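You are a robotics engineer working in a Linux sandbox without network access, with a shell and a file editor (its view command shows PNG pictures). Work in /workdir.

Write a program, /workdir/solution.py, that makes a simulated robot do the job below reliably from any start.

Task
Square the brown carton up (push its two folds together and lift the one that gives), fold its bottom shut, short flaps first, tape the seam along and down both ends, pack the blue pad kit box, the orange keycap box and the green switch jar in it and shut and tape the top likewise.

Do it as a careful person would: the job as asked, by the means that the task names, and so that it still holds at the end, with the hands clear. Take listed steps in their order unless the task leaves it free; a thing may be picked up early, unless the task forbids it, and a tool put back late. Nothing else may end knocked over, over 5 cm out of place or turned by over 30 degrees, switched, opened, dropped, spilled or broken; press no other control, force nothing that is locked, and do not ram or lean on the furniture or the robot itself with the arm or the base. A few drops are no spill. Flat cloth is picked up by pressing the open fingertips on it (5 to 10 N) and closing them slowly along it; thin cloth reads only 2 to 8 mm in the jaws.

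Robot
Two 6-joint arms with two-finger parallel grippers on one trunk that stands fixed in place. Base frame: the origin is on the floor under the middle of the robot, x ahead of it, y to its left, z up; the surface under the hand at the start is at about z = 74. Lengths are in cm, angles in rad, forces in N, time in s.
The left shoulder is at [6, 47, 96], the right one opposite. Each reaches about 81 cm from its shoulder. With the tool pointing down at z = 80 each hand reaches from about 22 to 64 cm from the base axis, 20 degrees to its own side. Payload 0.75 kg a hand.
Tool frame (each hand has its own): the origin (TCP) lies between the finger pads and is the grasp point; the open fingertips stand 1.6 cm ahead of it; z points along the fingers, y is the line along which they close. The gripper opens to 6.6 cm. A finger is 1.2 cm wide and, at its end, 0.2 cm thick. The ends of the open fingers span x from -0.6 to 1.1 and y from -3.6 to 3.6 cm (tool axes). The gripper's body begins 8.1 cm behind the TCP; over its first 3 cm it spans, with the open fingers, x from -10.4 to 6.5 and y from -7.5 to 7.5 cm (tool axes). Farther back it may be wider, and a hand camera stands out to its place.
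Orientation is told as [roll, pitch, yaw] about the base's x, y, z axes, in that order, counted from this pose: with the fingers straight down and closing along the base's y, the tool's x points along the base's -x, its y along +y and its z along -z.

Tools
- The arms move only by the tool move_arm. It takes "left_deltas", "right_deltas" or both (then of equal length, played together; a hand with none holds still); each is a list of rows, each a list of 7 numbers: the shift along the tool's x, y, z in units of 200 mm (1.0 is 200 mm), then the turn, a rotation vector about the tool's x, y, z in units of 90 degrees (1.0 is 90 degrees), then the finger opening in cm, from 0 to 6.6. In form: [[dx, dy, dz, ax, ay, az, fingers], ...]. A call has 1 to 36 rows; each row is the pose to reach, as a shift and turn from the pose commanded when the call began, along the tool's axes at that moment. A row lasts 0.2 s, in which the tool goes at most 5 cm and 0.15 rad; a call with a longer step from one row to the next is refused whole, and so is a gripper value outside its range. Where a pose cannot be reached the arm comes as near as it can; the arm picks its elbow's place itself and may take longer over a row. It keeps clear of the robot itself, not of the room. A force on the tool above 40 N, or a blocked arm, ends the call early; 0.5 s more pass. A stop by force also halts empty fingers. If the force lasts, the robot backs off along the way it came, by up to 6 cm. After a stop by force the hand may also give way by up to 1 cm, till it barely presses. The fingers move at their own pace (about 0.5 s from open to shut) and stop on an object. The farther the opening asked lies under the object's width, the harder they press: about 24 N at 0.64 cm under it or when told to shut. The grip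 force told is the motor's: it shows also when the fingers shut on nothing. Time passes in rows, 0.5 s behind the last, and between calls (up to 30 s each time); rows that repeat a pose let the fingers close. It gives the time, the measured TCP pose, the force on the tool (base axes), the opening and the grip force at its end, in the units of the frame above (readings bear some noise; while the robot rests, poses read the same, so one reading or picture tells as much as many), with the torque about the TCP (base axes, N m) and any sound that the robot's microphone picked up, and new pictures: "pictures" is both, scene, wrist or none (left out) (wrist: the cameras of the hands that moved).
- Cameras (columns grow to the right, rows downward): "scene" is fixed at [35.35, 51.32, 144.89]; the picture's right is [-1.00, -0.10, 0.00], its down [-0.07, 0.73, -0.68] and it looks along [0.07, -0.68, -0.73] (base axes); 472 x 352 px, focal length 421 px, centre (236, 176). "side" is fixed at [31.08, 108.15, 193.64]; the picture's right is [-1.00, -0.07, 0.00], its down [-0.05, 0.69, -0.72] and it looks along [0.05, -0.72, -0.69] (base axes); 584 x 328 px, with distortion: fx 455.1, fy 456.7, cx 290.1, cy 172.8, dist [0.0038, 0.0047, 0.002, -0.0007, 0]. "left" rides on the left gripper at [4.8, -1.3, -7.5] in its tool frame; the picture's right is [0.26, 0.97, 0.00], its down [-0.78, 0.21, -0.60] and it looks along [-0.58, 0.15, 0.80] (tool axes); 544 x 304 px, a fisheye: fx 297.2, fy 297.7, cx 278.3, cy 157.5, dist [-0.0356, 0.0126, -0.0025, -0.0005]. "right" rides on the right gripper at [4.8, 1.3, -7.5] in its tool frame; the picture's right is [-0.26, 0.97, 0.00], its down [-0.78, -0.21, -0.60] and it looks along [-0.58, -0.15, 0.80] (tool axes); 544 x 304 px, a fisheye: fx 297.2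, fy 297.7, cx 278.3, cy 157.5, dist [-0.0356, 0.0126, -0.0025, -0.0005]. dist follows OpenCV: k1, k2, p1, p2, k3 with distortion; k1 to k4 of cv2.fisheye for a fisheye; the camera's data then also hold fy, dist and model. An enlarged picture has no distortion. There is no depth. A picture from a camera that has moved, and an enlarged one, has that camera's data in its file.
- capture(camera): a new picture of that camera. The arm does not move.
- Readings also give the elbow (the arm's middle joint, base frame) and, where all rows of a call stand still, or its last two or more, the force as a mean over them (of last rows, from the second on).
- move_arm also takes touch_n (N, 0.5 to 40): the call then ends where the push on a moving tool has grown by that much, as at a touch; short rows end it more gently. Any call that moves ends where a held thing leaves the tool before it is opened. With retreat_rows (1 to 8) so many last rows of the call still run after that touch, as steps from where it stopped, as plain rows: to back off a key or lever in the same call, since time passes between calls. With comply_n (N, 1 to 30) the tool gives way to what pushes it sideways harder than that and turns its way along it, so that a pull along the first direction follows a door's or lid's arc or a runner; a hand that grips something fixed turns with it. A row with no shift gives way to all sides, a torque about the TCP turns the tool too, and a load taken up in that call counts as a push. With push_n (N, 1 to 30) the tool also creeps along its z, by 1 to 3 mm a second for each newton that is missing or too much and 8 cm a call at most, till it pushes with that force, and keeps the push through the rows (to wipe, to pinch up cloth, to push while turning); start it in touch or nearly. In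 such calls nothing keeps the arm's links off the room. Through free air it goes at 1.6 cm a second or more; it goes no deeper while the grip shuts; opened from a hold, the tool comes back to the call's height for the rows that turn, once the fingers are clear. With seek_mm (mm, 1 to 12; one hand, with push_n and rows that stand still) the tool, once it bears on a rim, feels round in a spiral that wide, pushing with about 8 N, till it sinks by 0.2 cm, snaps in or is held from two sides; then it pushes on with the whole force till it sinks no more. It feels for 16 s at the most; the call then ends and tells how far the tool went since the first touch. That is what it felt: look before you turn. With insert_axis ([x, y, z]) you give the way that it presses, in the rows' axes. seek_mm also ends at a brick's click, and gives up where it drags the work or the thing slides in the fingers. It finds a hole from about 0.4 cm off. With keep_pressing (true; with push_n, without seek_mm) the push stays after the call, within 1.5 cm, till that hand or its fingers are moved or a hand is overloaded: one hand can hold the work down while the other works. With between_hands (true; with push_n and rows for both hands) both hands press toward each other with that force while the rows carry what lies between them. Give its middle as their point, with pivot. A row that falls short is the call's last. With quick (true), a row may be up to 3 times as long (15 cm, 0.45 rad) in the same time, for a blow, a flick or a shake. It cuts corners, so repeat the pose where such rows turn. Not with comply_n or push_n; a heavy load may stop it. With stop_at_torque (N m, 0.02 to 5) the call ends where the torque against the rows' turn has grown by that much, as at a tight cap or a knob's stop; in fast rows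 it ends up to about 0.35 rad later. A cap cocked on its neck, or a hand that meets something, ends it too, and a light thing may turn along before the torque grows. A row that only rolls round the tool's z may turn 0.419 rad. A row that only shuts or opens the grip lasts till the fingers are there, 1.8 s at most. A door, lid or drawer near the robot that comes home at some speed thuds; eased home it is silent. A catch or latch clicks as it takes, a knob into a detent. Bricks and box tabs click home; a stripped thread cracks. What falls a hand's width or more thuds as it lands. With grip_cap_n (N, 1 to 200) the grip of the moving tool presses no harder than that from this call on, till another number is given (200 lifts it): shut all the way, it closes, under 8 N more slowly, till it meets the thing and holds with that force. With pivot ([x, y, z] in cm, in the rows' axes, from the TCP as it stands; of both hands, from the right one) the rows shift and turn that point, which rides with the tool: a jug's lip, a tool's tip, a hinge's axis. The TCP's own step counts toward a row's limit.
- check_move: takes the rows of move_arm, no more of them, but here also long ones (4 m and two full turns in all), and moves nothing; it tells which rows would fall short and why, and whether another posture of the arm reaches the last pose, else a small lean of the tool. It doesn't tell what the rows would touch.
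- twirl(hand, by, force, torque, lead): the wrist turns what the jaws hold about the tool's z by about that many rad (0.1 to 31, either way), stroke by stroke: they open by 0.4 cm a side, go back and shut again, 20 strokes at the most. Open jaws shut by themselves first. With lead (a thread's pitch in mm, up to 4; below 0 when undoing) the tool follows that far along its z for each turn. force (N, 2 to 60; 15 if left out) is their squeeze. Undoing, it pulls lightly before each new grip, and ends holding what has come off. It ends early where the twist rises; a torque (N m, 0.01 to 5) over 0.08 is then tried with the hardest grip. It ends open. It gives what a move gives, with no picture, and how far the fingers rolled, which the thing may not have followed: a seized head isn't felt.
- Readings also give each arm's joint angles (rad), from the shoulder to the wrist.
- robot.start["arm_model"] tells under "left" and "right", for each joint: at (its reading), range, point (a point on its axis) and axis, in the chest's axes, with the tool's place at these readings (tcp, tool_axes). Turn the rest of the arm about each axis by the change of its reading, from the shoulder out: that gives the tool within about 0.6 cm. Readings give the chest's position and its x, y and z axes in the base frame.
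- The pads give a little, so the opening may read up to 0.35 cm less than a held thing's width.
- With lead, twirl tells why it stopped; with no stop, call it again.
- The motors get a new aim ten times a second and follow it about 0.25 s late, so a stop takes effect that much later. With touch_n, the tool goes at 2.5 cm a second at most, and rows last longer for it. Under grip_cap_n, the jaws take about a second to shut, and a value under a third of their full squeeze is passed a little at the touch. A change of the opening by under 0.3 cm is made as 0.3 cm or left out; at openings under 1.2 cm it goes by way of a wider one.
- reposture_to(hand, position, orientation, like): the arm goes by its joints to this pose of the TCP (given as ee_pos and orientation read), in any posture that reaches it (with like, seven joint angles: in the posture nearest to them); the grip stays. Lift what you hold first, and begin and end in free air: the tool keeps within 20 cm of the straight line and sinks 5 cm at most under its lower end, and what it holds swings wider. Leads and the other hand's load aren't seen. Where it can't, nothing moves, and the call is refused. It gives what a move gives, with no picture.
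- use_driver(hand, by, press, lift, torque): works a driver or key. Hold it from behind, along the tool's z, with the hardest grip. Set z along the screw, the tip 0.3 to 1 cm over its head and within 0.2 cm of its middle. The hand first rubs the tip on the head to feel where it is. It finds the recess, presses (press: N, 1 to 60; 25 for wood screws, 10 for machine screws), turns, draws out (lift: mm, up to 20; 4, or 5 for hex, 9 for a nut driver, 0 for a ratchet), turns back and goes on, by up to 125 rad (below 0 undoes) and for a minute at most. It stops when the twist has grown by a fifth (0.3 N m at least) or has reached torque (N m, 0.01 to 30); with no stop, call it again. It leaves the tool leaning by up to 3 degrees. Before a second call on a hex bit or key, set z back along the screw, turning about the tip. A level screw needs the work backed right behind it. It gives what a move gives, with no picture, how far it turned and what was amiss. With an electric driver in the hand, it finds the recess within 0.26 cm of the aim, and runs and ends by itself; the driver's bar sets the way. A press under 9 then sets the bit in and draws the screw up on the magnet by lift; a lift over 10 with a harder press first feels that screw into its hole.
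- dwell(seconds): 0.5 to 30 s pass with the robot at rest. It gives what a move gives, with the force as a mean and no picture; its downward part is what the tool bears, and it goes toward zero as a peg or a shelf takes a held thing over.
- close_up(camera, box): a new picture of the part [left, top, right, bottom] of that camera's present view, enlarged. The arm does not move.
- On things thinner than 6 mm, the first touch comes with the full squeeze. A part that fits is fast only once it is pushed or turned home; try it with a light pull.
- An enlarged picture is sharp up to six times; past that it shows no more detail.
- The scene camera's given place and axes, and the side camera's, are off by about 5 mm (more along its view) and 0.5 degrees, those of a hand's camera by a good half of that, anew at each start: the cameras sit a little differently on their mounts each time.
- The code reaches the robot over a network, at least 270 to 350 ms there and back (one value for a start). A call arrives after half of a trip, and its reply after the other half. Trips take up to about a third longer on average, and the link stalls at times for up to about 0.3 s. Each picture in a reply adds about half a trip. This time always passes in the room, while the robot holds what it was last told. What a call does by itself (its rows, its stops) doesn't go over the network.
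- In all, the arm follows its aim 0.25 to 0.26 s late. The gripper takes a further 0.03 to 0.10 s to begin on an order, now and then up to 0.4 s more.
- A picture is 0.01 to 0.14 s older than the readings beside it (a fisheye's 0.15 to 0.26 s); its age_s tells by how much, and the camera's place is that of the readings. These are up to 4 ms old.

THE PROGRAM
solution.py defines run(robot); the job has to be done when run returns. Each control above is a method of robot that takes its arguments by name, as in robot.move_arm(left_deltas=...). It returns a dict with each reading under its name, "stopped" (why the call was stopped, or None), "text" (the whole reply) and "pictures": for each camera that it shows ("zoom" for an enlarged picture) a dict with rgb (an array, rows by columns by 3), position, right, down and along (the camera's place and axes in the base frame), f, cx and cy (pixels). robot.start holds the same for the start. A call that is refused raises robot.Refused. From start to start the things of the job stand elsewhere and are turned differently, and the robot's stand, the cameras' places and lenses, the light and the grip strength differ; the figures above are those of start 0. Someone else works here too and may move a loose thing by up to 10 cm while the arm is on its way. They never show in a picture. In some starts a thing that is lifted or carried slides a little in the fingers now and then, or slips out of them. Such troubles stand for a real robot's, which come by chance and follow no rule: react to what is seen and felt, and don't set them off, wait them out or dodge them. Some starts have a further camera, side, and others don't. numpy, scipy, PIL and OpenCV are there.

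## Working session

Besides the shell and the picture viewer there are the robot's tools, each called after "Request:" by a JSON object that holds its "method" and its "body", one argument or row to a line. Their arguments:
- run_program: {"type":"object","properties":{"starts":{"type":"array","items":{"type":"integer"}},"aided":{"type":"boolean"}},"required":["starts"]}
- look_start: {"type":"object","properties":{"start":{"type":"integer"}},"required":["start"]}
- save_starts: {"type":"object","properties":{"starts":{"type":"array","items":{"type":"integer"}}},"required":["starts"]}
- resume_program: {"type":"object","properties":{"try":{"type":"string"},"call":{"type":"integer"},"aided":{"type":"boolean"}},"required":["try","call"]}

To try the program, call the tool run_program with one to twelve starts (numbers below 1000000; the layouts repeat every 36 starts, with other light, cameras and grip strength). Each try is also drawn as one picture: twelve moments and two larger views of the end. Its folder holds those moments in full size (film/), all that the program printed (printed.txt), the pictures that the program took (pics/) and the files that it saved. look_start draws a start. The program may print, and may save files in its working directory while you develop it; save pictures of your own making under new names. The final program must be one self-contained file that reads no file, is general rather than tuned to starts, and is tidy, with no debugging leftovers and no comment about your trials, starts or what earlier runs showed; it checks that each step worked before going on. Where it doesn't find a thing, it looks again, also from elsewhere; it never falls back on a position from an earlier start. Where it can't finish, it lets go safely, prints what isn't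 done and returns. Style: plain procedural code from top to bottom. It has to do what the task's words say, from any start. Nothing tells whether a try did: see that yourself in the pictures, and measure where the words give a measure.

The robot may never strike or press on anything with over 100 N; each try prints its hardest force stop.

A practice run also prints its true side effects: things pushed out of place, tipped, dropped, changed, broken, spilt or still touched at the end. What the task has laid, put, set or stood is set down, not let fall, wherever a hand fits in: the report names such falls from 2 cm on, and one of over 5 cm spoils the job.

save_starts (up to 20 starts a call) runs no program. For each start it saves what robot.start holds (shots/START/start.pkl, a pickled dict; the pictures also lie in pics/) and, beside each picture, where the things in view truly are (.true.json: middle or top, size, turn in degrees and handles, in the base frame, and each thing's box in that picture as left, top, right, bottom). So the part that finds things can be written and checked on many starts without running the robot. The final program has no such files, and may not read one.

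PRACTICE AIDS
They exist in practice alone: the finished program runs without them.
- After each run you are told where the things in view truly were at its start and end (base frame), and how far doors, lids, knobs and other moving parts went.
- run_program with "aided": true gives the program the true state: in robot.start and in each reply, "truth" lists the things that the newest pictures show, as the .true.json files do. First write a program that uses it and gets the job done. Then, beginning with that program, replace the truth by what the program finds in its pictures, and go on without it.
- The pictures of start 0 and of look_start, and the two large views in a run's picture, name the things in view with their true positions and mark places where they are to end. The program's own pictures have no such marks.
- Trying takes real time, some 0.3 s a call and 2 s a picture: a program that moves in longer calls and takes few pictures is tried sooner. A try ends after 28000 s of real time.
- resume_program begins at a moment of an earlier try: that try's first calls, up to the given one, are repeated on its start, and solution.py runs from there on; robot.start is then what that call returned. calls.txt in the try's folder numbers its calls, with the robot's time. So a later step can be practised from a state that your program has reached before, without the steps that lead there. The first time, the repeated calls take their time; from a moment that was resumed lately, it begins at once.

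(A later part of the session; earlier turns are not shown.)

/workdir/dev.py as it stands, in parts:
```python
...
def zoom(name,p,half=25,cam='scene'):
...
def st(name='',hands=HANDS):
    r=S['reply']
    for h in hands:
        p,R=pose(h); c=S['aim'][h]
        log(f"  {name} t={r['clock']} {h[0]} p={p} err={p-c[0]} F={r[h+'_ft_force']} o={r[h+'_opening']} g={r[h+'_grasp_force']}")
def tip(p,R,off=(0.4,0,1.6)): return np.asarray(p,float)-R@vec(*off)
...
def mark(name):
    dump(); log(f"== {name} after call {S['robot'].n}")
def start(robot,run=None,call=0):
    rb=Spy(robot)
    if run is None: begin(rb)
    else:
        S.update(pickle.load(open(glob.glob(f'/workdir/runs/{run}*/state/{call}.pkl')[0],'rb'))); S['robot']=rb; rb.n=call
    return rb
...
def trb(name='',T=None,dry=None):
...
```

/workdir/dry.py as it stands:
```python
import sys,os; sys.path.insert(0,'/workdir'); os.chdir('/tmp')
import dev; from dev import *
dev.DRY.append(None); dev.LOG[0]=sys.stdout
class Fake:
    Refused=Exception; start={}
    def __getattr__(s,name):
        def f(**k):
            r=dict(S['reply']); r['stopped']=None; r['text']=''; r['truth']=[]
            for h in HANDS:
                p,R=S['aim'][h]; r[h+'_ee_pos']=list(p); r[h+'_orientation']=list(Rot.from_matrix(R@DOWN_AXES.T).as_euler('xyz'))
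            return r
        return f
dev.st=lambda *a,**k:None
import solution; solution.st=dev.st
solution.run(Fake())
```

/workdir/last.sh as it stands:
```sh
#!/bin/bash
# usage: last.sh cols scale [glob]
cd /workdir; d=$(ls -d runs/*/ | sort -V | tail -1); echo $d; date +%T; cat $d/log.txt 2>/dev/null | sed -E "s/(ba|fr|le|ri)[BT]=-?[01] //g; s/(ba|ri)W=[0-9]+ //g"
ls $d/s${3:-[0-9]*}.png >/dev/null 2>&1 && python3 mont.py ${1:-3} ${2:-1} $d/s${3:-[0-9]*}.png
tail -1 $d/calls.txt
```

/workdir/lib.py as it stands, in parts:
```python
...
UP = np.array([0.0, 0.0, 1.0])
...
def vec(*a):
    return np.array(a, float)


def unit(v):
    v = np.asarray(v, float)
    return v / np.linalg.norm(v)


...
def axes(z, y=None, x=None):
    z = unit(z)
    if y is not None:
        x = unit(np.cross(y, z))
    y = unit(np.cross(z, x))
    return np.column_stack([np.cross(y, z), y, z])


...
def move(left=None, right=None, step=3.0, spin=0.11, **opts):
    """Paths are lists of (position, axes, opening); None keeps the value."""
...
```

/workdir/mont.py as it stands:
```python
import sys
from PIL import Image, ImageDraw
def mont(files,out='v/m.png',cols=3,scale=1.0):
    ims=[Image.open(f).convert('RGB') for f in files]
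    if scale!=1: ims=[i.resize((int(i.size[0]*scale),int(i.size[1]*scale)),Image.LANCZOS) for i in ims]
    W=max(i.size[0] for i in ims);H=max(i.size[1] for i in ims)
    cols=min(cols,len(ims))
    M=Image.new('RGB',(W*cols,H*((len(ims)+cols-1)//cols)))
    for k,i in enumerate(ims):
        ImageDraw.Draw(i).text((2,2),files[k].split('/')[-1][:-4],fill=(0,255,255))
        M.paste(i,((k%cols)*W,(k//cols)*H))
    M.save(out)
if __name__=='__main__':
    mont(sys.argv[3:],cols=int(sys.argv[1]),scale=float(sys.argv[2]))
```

```bash
cd /workdir && ./last.sh 2 0.9 | cut -c1-250
```

```text
runs/026_start6/
19:10:53
start: c=[36.08 -4.45 86.6 ] u=[-0.02 -1.    0.  ] w=[-0. -0. -1.] leW=82 
  LIMIT right ['far'] [ 43.22  -8.25 102.32] [ 0.79  0.76  0.53  0.05  1.86 -0.66] 59.8
end -0.3: c=[36.18 -4.85 86.6 ] u=[-0.02 -1.    0.  ] w=[-0. -0. -1.] leW=83 
end 0.2: c=[36.48 -5.55 86.6 ] u=[-0.02 -1.    0.  ] w=[-0. -0. -1.] leW=88 
end 0.7: c=[36.98 -5.68 86.6 ] u=[-0.01 -1.    0.  ] w=[-0. -0. -1.] baT=3 leW=89 
end 1.2: c=[37.48 -6.15 86.6 ] u=[-0.02 -1.    0.  ] w=[-0. -0. -1.] baT=3 leW=93 
   t=195.4 l p=[37.73  7.49 88.79] err=[1.04 1.25 0.  ] F=[-7.0, 18.6, 7.3] o=0.0 g=22.4
   t=195.4 r p=[ 37.92 -18.82  89.03] err=[ 1.7  -1.57  0.24] F=[-5.2, -16.4, 5.0] o=0.0 g=20.3
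lift: c=[37.38 -6.93 88.01] u=[-0.03 -1.    0.04] w=[-0.   -0.04 -1.  ] leW=100 
free: c=[36.88 -6.75 86.6 ] u=[-0.02 -1.    0.  ] w=[-0. -0. -1.] leW=99 
end20 -0.3: c=[36.88 -6.75 86.6 ] u=[-0.02 -1.    0.  ] w=[-0. -0. -1.] leW=99 
end20 0.2: c=[36.76 -6.61 86.6 ] u=[-0.08 -1.    0.  ] w=[-0. -0. -1.] leW=98 
end20 0.7: c=[35.7  -8.08 86.6 ] u=[-0.31 -0.95  0.  ] w=[-0. -0. -1.] leW=110 
   t=212.7 l p=[37.76  6.86 89.31] err=[0.22 0.32 0.11] F=[-5.7, 6.2, 1.9] o=0.0 g=21.9
   t=212.7 r p=[ 37.63 -17.94  89.56] err=[ 0.57 -0.17  0.36] F=[-4.3, -4.3, 3.0] o=0.0 g=20.6
lift: c=[35.58 -8.25 86.6 ] u=[-0.32 -0.95  0.  ] w=[-0. -0. -1.] leW=110 
free: c=[35.87 -6.87 86.6 ] u=[-0.23 -0.97  0.  ] w=[-0. -0. -1.] leW=98 
pad -0.3: c=[35.87 -6.77 86.6 ] u=[-0.23 -0.97  0.  ] w=[-0. -0. -1.] leW=98 
pad 0.2: c=[36.06 -6.44 86.6 ] u=[-0.24 -0.97  0.  ] w=[-0. -0. -1.] leB=2 leW=96 riB=2 
pad 0.7: c=[36.26 -6.14 86.7 ] u=[-0.24 -0.97  0.  ] w=[-0. -0. -1.] leB=6 leW=95 riB=4 
pad 1.2: c=[36.36 -6.04 86.6 ] u=[-0.24 -0.97  0.  ] w=[-0. -0. -1.] leB=9 leW=94 riB=8 
pad 2: c=[36.54 -6.02 86.6 ] u=[-0.25 -0.97  0.  ] w=[-0. -0. -1.] leB=13 leW=93 riB=13 
pad 3: c=[36.74 -5.92 86.7 ] u=[-0.25 -0.97  0.  ] w=[-0. -0. -1.] leB=19 leW=91 riB=21 
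   t=237.4 l p=[39.39  2.11 99.85] err=[1.27 1.23 0.01] F=[-9.3, 15.0, -4.8] o=4.07 g=2.3
   t=237.4 r p=[ 34.98 -13.33  99.57] err=[ 0.1  -0.55 -0.27] F=[-6.4, -10.3, -3.6] o=4.07 g=2.0
179 238.6 s close_up
```

View /workdir/v/m.png

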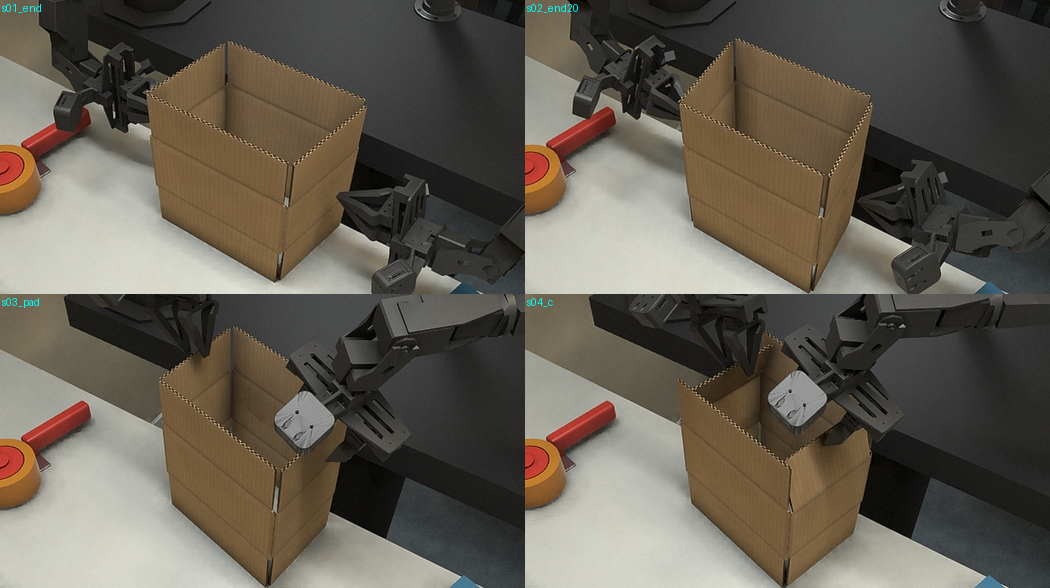

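```bash
cd /workdir
cat > solution.py <<'E'
import sys; sys.path.insert(0,'/workdir')
from dev import *
def run(robot):
    robot=start(robot,'026',178)
    Z=lambda n: zoom(n,(36,-5,92),18,'side')
    rim=91.45
    c=vec(36.9,-5.86,0); u=unit((-.235,-.97,0))
    trb('s',dry=(c,u,(0,0,-1)))
    def H(side,al,r,g,le=20):
        inw=side*u
        z=np.sin(np.radians(le))*inw-np.cos(np.radians(le))*UP
        a=np.radians(al)
        q=vec(c[0],c[1],rim)+(r*np.sin(a)-11-0.35*np.cos(a))*inw+(r*np.cos(a)+0.35*np.sin(a))*UP
        R=axes(z,x=np.cross(u,UP))
        return (tip(q,R,(0.4,side*g/2,1.6)),R,g)
    B=lambda *a:dict(left=[H(1,*x) for x in a],right=[H(-1,*x) for x in a])
    move(**B((40,6.2,4)),step=1); trb(40); move(**B((55,6,4),(70,5.5,2)),step=1); trb(70); st(''); Z(70)
    for al in (90,105,115,125):
        move(**B((al,4.7,0),(al,4.7,0),(al,4.7,0)),step=1); trb(al); st('')
        if al in (90,125): Z(al)
        move(**B((55,5.5,0)),step=1.5); trb('  released')
    move(**B((20,11,0))); trb('end'); Z('end')
    mark('shorts')
E
python3 dry.py | grep LIMIT
```

```text
(no output)
```

Request:
{"method": "resume_program", "body": {
  "try": "026_start6",
  "call": 178,
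  "aided": true
}}

```text
start 6: the program ran to its end; ended at 272 s after 40 calls; force stops 0; side effects: none; picture: runs/027_start6/film.png
truly, at the start (base frame, cm): brown carton middle [47.3, -4.0, 74.2], turned -90.0 degrees; blue pad kit box middle [37.4, 24.0, 75.9], turned 142.0 degrees; brown carton inside top [42.8, -4.0, 81.8], turned -90.0 degrees; orange keycap box middle [49.8, 21.0, 75.3], turned -90.0 degrees; green switch jar middle [60.3, 19.0, 76.2], turned -90.0 degrees; brown carton front bottom flap middle [38.4, -4.0, 74.2], turned to 0.0 degrees (shut 90.0, open 0.0); brown carton left bottom flap middle [38.8, -0.5, 74.8], turned to 0.0 degrees (shut 90.0, open 0.0); brown carton back bottom flap middle [38.4, -19.0, 75.1], turned to 0.0 degrees (shut 90.0, open 0.0); brown carton left wall middle [47.3, -0.5, 74.8], turned to 2.0 degrees (shut 90.0, open 0.0); brown carton right bottom flap middle [38.8, -22.5, 74.4], turned to -0.0 degrees (shut 90.0, open 0.0); brown carton back wall middle [47.3, -19.0, 75.1], turned to 178.0 degrees (shut 90.0, open 0.0); brown carton right wall middle [47.3, -22.5, 74.4], turned to 2.0 degrees (shut 90.0, open 0.0); brown carton left top flap middle [55.8, -0.5, 74.8], turned to 0.0 degrees (shut 90.0, open 0.0); brown carton front top flap middle [56.2, -4.0, 74.2], turned to 0.0 degrees (shut 90.0, open 0.0); brown carton back top flap middle [56.2, -19.0, 75.1], turned to 0.0 degrees (shut 90.0, open 0.0); green plug middle [48.4, 48.5, 74.5], turned -90.0 degrees
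truly, at the end (base frame, cm): brown carton middle [29.9, -3.8, 86.6], turned -105.0 degrees; blue pad kit box middle [37.8, 27.7, 75.9], turned 165.0 degrees; brown carton inside top [37.3, -5.7, 91.1], turned -105.0 degrees; orange keycap box middle [50.8, 28.2, 75.3], turned -91.0 degrees; green switch jar middle [60.3, 19.0, 76.2], turned -90.0 degrees; brown carton left bottom flap middle [39.2, 1.7, 93.0], turned to 64.7 degrees (shut 90.0, open 0.0); brown carton right bottom flap middle [35.4, -13.3, 92.9], turned to 65.8 degrees (shut 90.0, open 0.0); brown carton back bottom flap middle [44.7, -7.8, 95.5], turned to -0.1 degrees (shut 90.0, open 0.0); brown carton front bottom flap middle [29.9, -3.8, 95.5], turned to 0.0 degrees (shut 90.0, open 0.0); brown carton left wall middle [40.1, 5.0, 86.6], turned to 89.3 degrees (shut 90.0, open 0.0); brown carton right wall middle [34.4, -16.6, 86.6], turned to 89.3 degrees (shut 90.0, open 0.0); brown carton back wall middle [44.7, -7.8, 86.6], turned to 90.7 degrees (shut 90.0, open 0.0); brown carton left top flap middle [40.1, 4.9, 78.2], turned to 1.2 degrees (shut 90.0, open 0.0); brown carton right top flap middle [34.4, -16.6, 78.2], turned to -0.0 degrees (shut 90.0, open 0.0); brown carton back top flap middle [44.6, -7.8, 77.8], turned to 0.7 degrees (shut 90.0, open 0.0); brown carton front top flap middle [29.9, -3.8, 77.8], turned to 1.4 degrees (shut 90.0, open 0.0)
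truly, parts that move: brown carton front bottom flap turns from 90 (shut) to 0 (open) degrees: 0 at the start, 0 to 0 on the way, 0 at the end; brown carton left bottom flap turns from 90 (shut) to 0 (open) degrees: 0 at the start, 0 to 113.6 on the way, 64.7 at the end; brown carton back bottom flap turns from 90 (shut) to 0 (open) degrees: 0 at the start, -0.1 to 0 on the way, -0.1 at the end; brown carton left wall turns from 90 (shut) to 0 (open) degrees: 2 at the start, 2 to 111.4 on the way, 89.3 at the end; brown carton right bottom flap turns from 90 (shut) to 0 (open) degrees: -0 at the start, -0 to 116.2 on the way, 65.8 at the end; brown carton back wall turns from 90 (shut) to 0 (open) degrees: 178 at the start, 68.6 to 178 on the way, 90.7 at the end; brown carton right wall turns from 90 (shut) to 0 (open) degrees: 2 at the start, 2 to 111.4 on the way, 89.3 at the end; brown carton left top flap turns from 90 (shut) to 0 (open) degrees: 0 at the start, 0 to 1.3 on the way, 1.2 at the end
```

```bash
cd /workdir && ./last.sh 2 0.9 | cut -c1-250
```

```text
runs/027_start6/
19:14:11
s: c=[36.74 -5.92 86.7 ] u=[-0.25 -0.97  0.  ] w=[-0. -0. -1.] leB=19 leW=91 riB=21 
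40: c=[37.24 -6.02 86.6 ] u=[-0.25 -0.97  0.  ] w=[-0. -0. -1.] baT=4 leB=33 leW=91 riB=36 
70: c=[37.22 -5.99 86.6 ] u=[-0.26 -0.97  0.  ] w=[-0. -0. -1.] frT=2 leB=67 leW=91 riB=64 
   t=243.0 l p=[39.07 -0.45 95.98] err=[0.47 0.1  0.47] F=[9.4, -10.9, 6.0] o=1.98 g=0.1
   t=243.0 r p=[ 36.06 -11.02  96.03] err=[0.08 0.34 0.52] F=[0.1, 1.9, 7.1] o=1.98 g=0.0
90: c=[37.04 -5.82 86.6 ] u=[-0.25 -0.97  0.  ] w=[-0. -0. -1.] frT=2 leB=87 leW=90 riB=80 
   t=246.8 l p=[38.61  0.25 93.61] err=[-0.29 -0.45  0.31] F=[8.3, -12.1, 3.7] o=0.0 g=22.3
   t=246.8 r p=[ 35.55 -11.94  93.96] err=[-0.13  0.67  0.66] F=[4.0, 6.5, 5.3] o=0.0 g=22.9
  released: c=[37.34 -5.72 86.6 ] u=[-0.25 -0.97  0.  ] w=[-0. -0. -1.] leB=62 leW=90 riB=54 
105: c=[37.42 -5.79 86.6 ] u=[-0.26 -0.97  0.  ] w=[-0. -0. -1.] leB=96 leW=90 riB=96 
   t=253.1 l p=[39.21  0.64 92.77] err=[ 0.29 -0.13  0.69] F=[1.0, -0.7, 6.5] o=0.0 g=22.5
   t=253.1 r p=[ 35.78 -12.23  92.49] err=[0.12 0.45 0.41] F=[2.6, 1.8, 6.2] o=0.0 g=22.3
  released: c=[37.32 -5.69 86.6 ] u=[-0.26 -0.97  0.  ] w=[-0. -0. -1.] frT=2 leB=61 leW=90 riB=55 
115: c=[37.42 -5.69 86.6 ] u=[-0.26 -0.97  0.  ] w=[-0. -0. -1.] leB=106 leW=90 riB=108 
   t=258.8 l p=[39.38  1.08 91.89] err=[0.41 0.1  0.61] F=[0.9, -0.5, 6.3] o=0.0 g=22.7
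   t=258.8 r p=[ 35.67 -12.63  91.53] err=[0.06 0.26 0.25] F=[1.3, 0.9, 6.7] o=0.0 g=22.3
  released: c=[37.32 -5.79 86.6 ] u=[-0.26 -0.97  0.  ] w=[-0. -0. -1.] frT=2 leB=62 leW=90 riB=58 
125: c=[37.32 -5.79 86.6 ] u=[-0.26 -0.97  0.  ] w=[-0. -0. -1.] leB=113 leW=90 riB=116 
   t=264.7 l p=[39.36  1.37 91.38] err=[0.31 0.04 0.84] F=[0.1, 0.1, 7.2] o=0.0 g=22.9
   t=264.7 r p=[ 35.53 -12.91  90.85] err=[0.01 0.33 0.31] F=[0.7, 1.7, 5.9] o=0.0 g=23.2
  released: c=[37.34 -5.72 86.6 ] u=[-0.25 -0.97  0.  ] w=[-0. -0. -1.] leB=65 leW=89 riB=66 
end: c=[37.34 -5.72 86.6 ] u=[-0.25 -0.97  0.  ] w=[-0. -0. -1.] leB=65 leW=89 riB=66 
== shorts after call 218
218 271.5 s close_up
```

View /workdir/v/m.png

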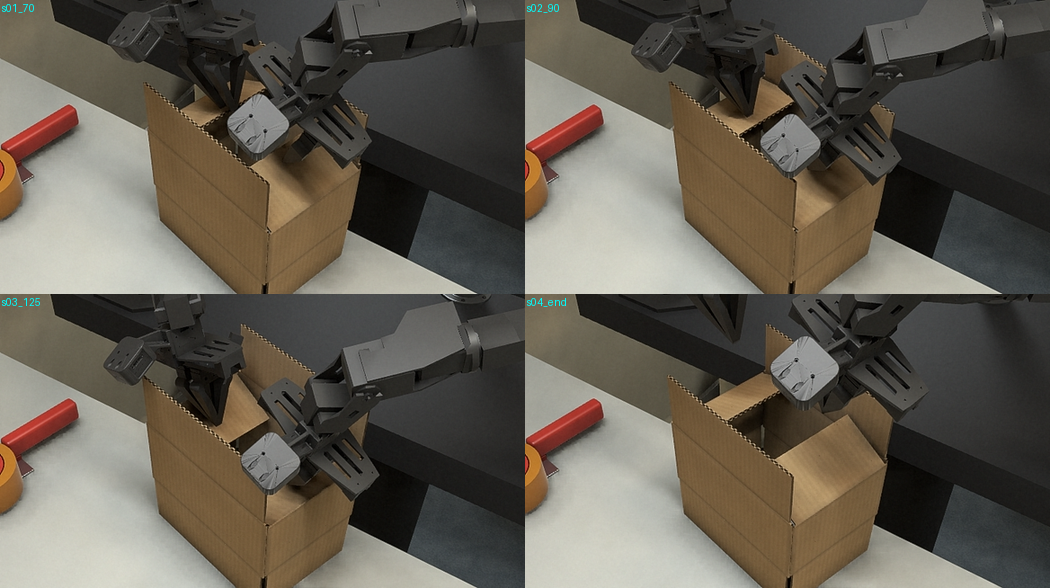

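```bash
cd /workdir && cat lib.py && cat dev.py && cat solution.py
```

```text
import numpy as np
from scipy.spatial.transform import Rotation as Rot

TABLE = 74.0
OPEN = 6.6
TIP = 1.6
HANDS = ('left', 'right')
UP = np.array([0.0, 0.0, 1.0])
DOWN_AXES = np.diag([-1.0, 1.0, -1.0])
LAG = np.array([0.0045, 0.007, 0.008, 0.0, 0.002, 0.0])
S = {}


def vec(*a):
    return np.array(a, float)


def unit(v):
    v = np.asarray(v, float)
    return v / np.linalg.norm(v)


def turn(axis, deg):
    return Rot.from_rotvec(unit(axis) * np.radians(deg)).as_matrix()


def axes(z, y=None, x=None):
    z = unit(z)
    if y is not None:
        x = unit(np.cross(y, z))
    y = unit(np.cross(z, x))
    return np.column_stack([np.cross(y, z), y, z])


def pose(hand):
    r = S['reply']
    return vec(*r[hand + '_ee_pos']), Rot.from_euler('xyz', r[hand + '_orientation']).as_matrix() @ DOWN_AXES


def begin(robot):
    S['robot'] = robot
    S['reply'] = robot.start
    for key in ('cmd', 'aim', 'grip', 'sense', 'bias'):
        S[key] = {}
    for h in HANDS:
        p = vec(*robot.start[h + '_ee_pos'])
        S['reply'] = robot.reposture_to(hand=h, position=list(map(float, p)), orientation=[0.0, 0.0, 0.0], like=robot.start[h + '_joint angles'])
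        S['cmd'][h] = S['aim'][h] = (p, DOWN_AXES)
        S['grip'][h] = min(OPEN, max(0, robot.start[h + '_opening']))
        S['sense'][h] = np.zeros(6)
        S['bias'][h] = vec(0, 0.003, -0.003, 0, 0, 0)


def blend(a, b, t):
    rv = Rot.from_matrix(a[1].T @ b[1]).as_rotvec()
    return a[0] + t * (b[0] - a[0]), a[1] @ Rot.from_rotvec(t * rv).as_matrix()


def gap(a, b):
    return np.linalg.norm(a[0] - b[0]), Rot.from_matrix(a[1].T @ b[1]).magnitude()


def move(left=None, right=None, step=3.0, spin=0.11, **opts):
    """Paths are lists of (position, axes, opening); None keeps the value."""
    paths = {h: (p if isinstance(p, list) else [p]) for h, p in (('left', left), ('right', right)) if p is not None}
    rows = {h: [] for h in paths}
    last = {h: (*S['aim'][h], S['grip'][h]) for h in paths}
    for i in range(max(len(p) for p in paths.values())):
        goal = {}
        for h, p in paths.items():
            w = tuple(p[min(i, len(p) - 1)]) + (None, None)
            goal[h] = tuple(last[h][k] if w[k] is None else w[k] for k in range(3))
        n = 1
        for h in paths:
            d, a = gap(last[h], goal[h])
            n = max(n, int(np.ceil(d / step - 1e-6)), int(np.ceil(a / spin - 1e-6)))
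        for h in paths:
            rows[h] += [(*blend(last[h], goal[h], k / n), goal[h][2]) for k in range(1, n + 1)]
        last = goal
    total = len(next(iter(rows.values())))
    for i in range(0, total, 36):
        args = {}
        for h in paths:
            p0, r0 = S['cmd'][h]
            args[h + '_deltas'] = []
            for p, r, g in rows[h][i:i + 36]:
                p, r = lead(h, p, r)
                S['grip'][h] = g
                args[h + '_deltas'].append([*map(float, r0.T @ (p - p0) / 20), *map(float, Rot.from_matrix(r0.T @ r).as_rotvec() / (np.pi / 2)), float(g)])
        reply = S['reply'] = S['robot'].move_arm(**args, **opts)
        if reply['stopped'] or 'out of reach' in reply['text']:
            for h in paths:
                S['cmd'][h] = S['aim'][h] = pose(h)
                S['sense'][h] = np.zeros(6)
            return reply['stopped'] or 'out of reach'
    return None


def lead(hand, p, r):
    """The command that brings the soft arm to this pose: each joint is led by its friction's lag."""
    q = joints(hand, p, r)[0]
    S['sense'][hand] = np.clip(S['sense'][hand] + (q - joints(hand, *S['aim'][hand])[0]) / 0.003, -1, 1)
    S['aim'][hand] = (p, r)
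    a, b = forward(hand, q), forward(hand, q + LAG * S['sense'][hand] + S['bias'][hand])
    S['cmd'][hand] = (p + b[0] - a[0], b[1] @ a[1].T @ r)
    return S['cmd'][hand]


def settle(hands=HANDS, tol=0.15, tries=3):
    """In free air: trims each arm's sag until it rests where it is aimed."""
    for _ in range(tries):
        off = [h for h in hands if gap(pose(h), S['aim'][h])[0] > tol]
        if not off:
            return
        for h in off:
            miss = np.clip(joints(h, *S['aim'][h])[0] - joints(h, *pose(h))[0], -0.015, 0.015)
            miss[[3, 5]] = 0
            back = miss * S['sense'][h] < 0
            S['bias'][h] = np.clip(S['bias'][h] + np.where(back, 0.5, 0.9) * miss, -0.04, 0.04)
            S['sense'][h] = np.where(back & (abs(miss) > 0.002), np.sign(miss), S['sense'][h])
        move(**{h: (None, None) for h in off})


def forward(hand, q):
    side = 1 if hand == 'left' else -1
    base = Rot.from_euler('Z', -side * q[0])
    fore = base * Rot.from_euler('Y', q[1] + q[2] - np.pi / 2)
    m = (fore * Rot.from_euler('XYX', [-side * q[3], q[4], -side * q[5]])).as_matrix()
    upper = (base * Rot.from_euler('Y', q[1] + 0.196)).apply(vec(0, 0, 30.58))
    return vec(6, 47 * side, 96) + upper + fore.apply(vec(30, 0, 0)) + 20 * m[:, 0], np.column_stack([-m[:, 2], m[:, 1], m[:, 0]])


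def joints(hand, p, r):
    """Joint angles (waist, shoulder, elbow, forearm roll, wrist, tool roll) and wrist distance."""
    side = 1 if hand == 'left' else -1
    w = p - 20.0 * r[:, 2] - vec(6, 47 * side, 96)
    az = np.arctan2(w[1], w[0])
    d = np.linalg.norm(w)
    a, b = 30.58, 30.0
    dc = min(d, a + b - 1e-3)
    lean = np.pi / 2 - np.arcsin(w[2] / d) - np.arccos((a * a + dc * dc - b * b) / (2 * a * dc))
    bend = np.pi - np.arccos((a * a + b * b - dc * dc) / (2 * a * b))
    fore = Rot.from_euler('ZY', [az, lean + bend - np.pi / 2]).as_matrix()
    m = fore.T @ np.column_stack([r[:, 2], r[:, 1], -r[:, 0]])
    q = Rot.from_matrix(m).as_euler('XYX')
    return vec(-side * az, lean - 0.196, bend + 0.196, -side * q[0], q[1], -side * q[2]), d
import numpy as np, pickle, os
from PIL import Image
from lib import *
np.set_printoptions(precision=2, suppress=True, linewidth=200)
N=[0]
LOG=[None]
def log(*a):
    if LOG[0] is None: LOG[0]=open('log.txt','w')
    print(*a,file=LOG[0],flush=True)
def proj(c,p):
    d=np.asarray(p,float)-c['position']
    z=d@c['along']
    return np.array([c['cx']+c['f']*(d@c['right'])/z,c['cy']+c['f']*(d@c['down'])/z]),z
CAM={}
def save(pic,name):
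    N[0]+=1
    Image.fromarray(pic['rgb']).save(f's{N[0]:02d}_{name}.png')
def zoom(name,p,half=25,cam='scene'):
    if DRY: return {}
    rb=S['robot']
    if cam not in CAM:
        CAM[cam]=(rb.start.get('pictures') or {}).get(cam) or rb.capture(camera=cam)['pictures'][cam]
    c=CAM[cam]; u,z=proj(c,p); H,W=c['rgb'].shape[:2]
    h=min(half*c['f']/z,H/2); w=h*W/H
    u[0]=np.clip(u[0],w,W-w); u[1]=np.clip(u[1],h,H-h)
    r=rb.close_up(camera=cam,box=[int(u[0]-w),int(u[1]-h),int(u[0]+w),int(u[1]+h)])
    save(r['pictures']['zoom'],name)
    S['truth']=r.get('truth')
    return r
def shot(name,cam='scene'):
    if DRY: return {}
    r=S['robot'].capture(camera=cam)
    save(r['pictures'][cam],name)
    S['truth']=r.get('truth')
    return r
def truth(r=None):
    t=(r or S['reply']).get('truth') or []
    return {x['name']:x for x in t}
def tr(name='',r=None):
    T=truth(r); s=str(name)+': '
    if 'brown carton' in T:
        t=T['brown carton']; s+=f"C{t['centre']} y{t['yaw']} t{t['tilt']} "
    for n,t in sorted(T.items()):
        if 'now' in t:
            w=n.split()[2:]
            s+=f"{w[0][:2]}{w[1][0].upper()}={t['now']:.0f} "
    if 'red tape gun' in T:
        t=T['red tape gun']; s+=f"gun{t['centre']} y{t['yaw']} t{t['tilt']} h{t.get('handles')}"
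    log(s)
def st(name='',hands=HANDS):
    r=S['reply']
    for h in hands:
        p,R=pose(h); c=S['aim'][h]
        log(f"  {name} t={r['clock']} {h[0]} p={p} err={p-c[0]} F={r[h+'_ft_force']} o={r[h+'_opening']} g={r[h+'_grasp_force']}")
def tip(p,R,off=(0.4,0,1.6)): return np.asarray(p,float)-R@vec(*off)
def tilt(az,el): return vec(np.cos(np.radians(az))*np.cos(np.radians(el)),np.sin(np.radians(az))*np.cos(np.radians(el)),-np.sin(np.radians(el)))
import copy, glob
class Spy:
    def __init__(s,rb): s.rb=rb; s.start=rb.start; s.Refused=rb.Refused; s.n=0
    def __getattr__(s,name):
        f=getattr(s.rb,name)
        def g(**k):
            s.n+=1
            r=f(**k)
            if name in('move_arm','reposture_to') and 'cmd' in S: S['reply']=r
            if 'cmd' in S: dump()
            for l in (r.get('text') or '').split('\n'):
                if 'out of reach' in l or 'sound' in l.lower() or 'heard' in l or 'left the' in l: log('  TEXT',s.n,l[:200])
            if r.get('stopped'): log('  STOPPED',s.n,r['stopped'][:110])
            return r
        return g
def dump():
    if DRY: return
    os.makedirs('state',exist_ok=True)
    pickle.dump({k:v for k,v in S.items() if k not in('robot',)and k!='truth'}|{'reply':{a:b for a,b in S['reply'].items() if a!='pictures'}},open(f"state/{S['robot'].n}.pkl",'wb'))
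def mark(name):
    dump(); log(f"== {name} after call {S['robot'].n}")
def start(robot,run=None,call=0):
    rb=Spy(robot)
    if run is None: begin(rb)
    else:
        S.update(pickle.load(open(glob.glob(f'/workdir/runs/{run}*/state/{call}.pkl')[0],'rb'))); S['robot']=rb; rb.n=call
    return rb
DRY=[]
def allT(cams=('side','scene')):
    T={}
    for c in cams:
        try: T.update(truth(S['robot'].capture(camera=c)))
        except Exception as e: pass
    return T
def boxT(T):
    """centre, u (left->right wall), n (front->back), w (towards top flaps)"""
    g=lambda n:T.get('brown carton '+n)
    us=[s*vec(*g(n)['axis']) for n,s in (('front bottom flap',-1),('front top flap',1),('back bottom flap',1),('back top flap',-1)) if g(n)]
    ws=[-vec(*g(n)['axis']) for n in ('left wall','back wall','right wall') if g(n)]
    u=unit(np.sum(us,0)); w=unit(ws[0]); n=np.cross(u,w)
    if 'brown carton' in T: c=vec(*T['brown carton']['centre'])+7.68*n
    else: c=vec(*g('back wall')['centre'])-7.68*n
    return c,u,n,w
def trb(name='',T=None,dry=None):
    if DRY:
        if dry is not None: DRY[0]=(vec(*dry[0]),unit(dry[1]),np.cross(unit(dry[1]),unit(dry[2])),unit(dry[2]))
        log('--',name); return DRY[0]
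    T=T or allT(); c,u,n,w=boxT(T); s=f"{name}: c={c} u={u} w={w} "
    for k,t in sorted(T.items()):
        if 'now' in t and ('flap' in k or 'left wall' in k):
            x=k.split()[2:]; s+=f"{x[0][:2]}{x[1][0].upper()}={t['now']:.0f} "
    log(s); return c,u,n,w

import lib
LO=vec(-3.05,-1.815,.035,-3.05,-1.83,-3.05); HI=vec(3.05,1.22,3.1,3.05,2.2,3.05)
_lead=lib.lead
WARN=set()
def lead2(h,p,r):
    q,d=joints(h,p,r)
    bad=[i for i in range(6) if q[i]<LO[i]+.05 or q[i]>HI[i]-.05]+(['far'] if d>59.0 else [])+(['sing'] if q[4]<0.12 else [])
    key=(h,tuple(bad),S['robot'].n)
    if bad and key not in WARN: WARN.add(key); log('  LIMIT',h,bad,p,q,round(d,1))
    return _lead(h,p,r)
lib.lead=lead2
def lean(f,fwd,left):
    """tool z, pointing down, forward and left by these angles"""
    return unit(np.tan(np.radians(fwd))*f+np.tan(np.radians(left))*np.cross(UP,f)-UP)
import sys; sys.path.insert(0,'/workdir')
from dev import *
def run(robot):
    robot=start(robot,'026',178)
    Z=lambda n: zoom(n,(36,-5,92),18,'side')
    rim=91.45
    c=vec(36.9,-5.86,0); u=unit((-.235,-.97,0))
    trb('s',dry=(c,u,(0,0,-1)))
    def H(side,al,r,g,le=20):
        inw=side*u
        z=np.sin(np.radians(le))*inw-np.cos(np.radians(le))*UP
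        a=np.radians(al)
        q=vec(c[0],c[1],rim)+(r*np.sin(a)-11-0.35*np.cos(a))*inw+(r*np.cos(a)+0.35*np.sin(a))*UP
        R=axes(z,x=np.cross(u,UP))
        return (tip(q,R,(0.4,side*g/2,1.6)),R,g)
    B=lambda *a:dict(left=[H(1,*x) for x in a],right=[H(-1,*x) for x in a])
    move(**B((40,6.2,4)),step=1); trb(40); move(**B((55,6,4),(70,5.5,2)),step=1); trb(70); st(''); Z(70)
    for al in (90,105,115,125):
        move(**B((al,4.7,0),(al,4.7,0),(al,4.7,0)),step=1); trb(al); st('')
        if al in (90,125): Z(al)
        move(**B((55,5.5,0)),step=1.5); trb('  released')
    move(**B((20,11,0))); trb('end'); Z('end')
    mark('shorts')
```

```bash
cd /workdir && cat dry.py && cat last.sh && ls; ls tries 2>/dev/null | tail -5
```

```text
import sys,os; sys.path.insert(0,'/workdir'); os.chdir('/tmp')
import dev; from dev import *
dev.DRY.append(None); dev.LOG[0]=sys.stdout
class Fake:
    Refused=Exception; start={}
    def __getattr__(s,name):
        def f(**k):
            r=dict(S['reply']); r['stopped']=None; r['text']=''; r['truth']=[]
            for h in HANDS:
                p,R=S['aim'][h]; r[h+'_ee_pos']=list(p); r[h+'_orientation']=list(Rot.from_matrix(R@DOWN_AXES.T).as_euler('xyz'))
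            return r
        return f
dev.st=lambda *a,**k:None
import solution; solution.st=dev.st
solution.run(Fake())
#!/bin/bash
# usage: last.sh cols scale [glob]
cd /workdir; d=$(ls -d runs/*/ | sort -V | tail -1); echo $d; date +%T; cat $d/log.txt 2>/dev/null | sed -E "s/(ba|fr|le|ri)[BT]=-?[01] //g; s/(ba|ri)W=[0-9]+ //g"
ls $d/s${3:-[0-9]*}.png >/dev/null 2>&1 && python3 mont.py ${1:-3} ${2:-1} $d/s${3:-[0-9]*}.png
tail -1 $d/calls.txt
__pycache__
dev.py
dry.py
last.sh
lib.py
mont.py
pics
rect.py
runs
shots
solution.py
start0
v
```

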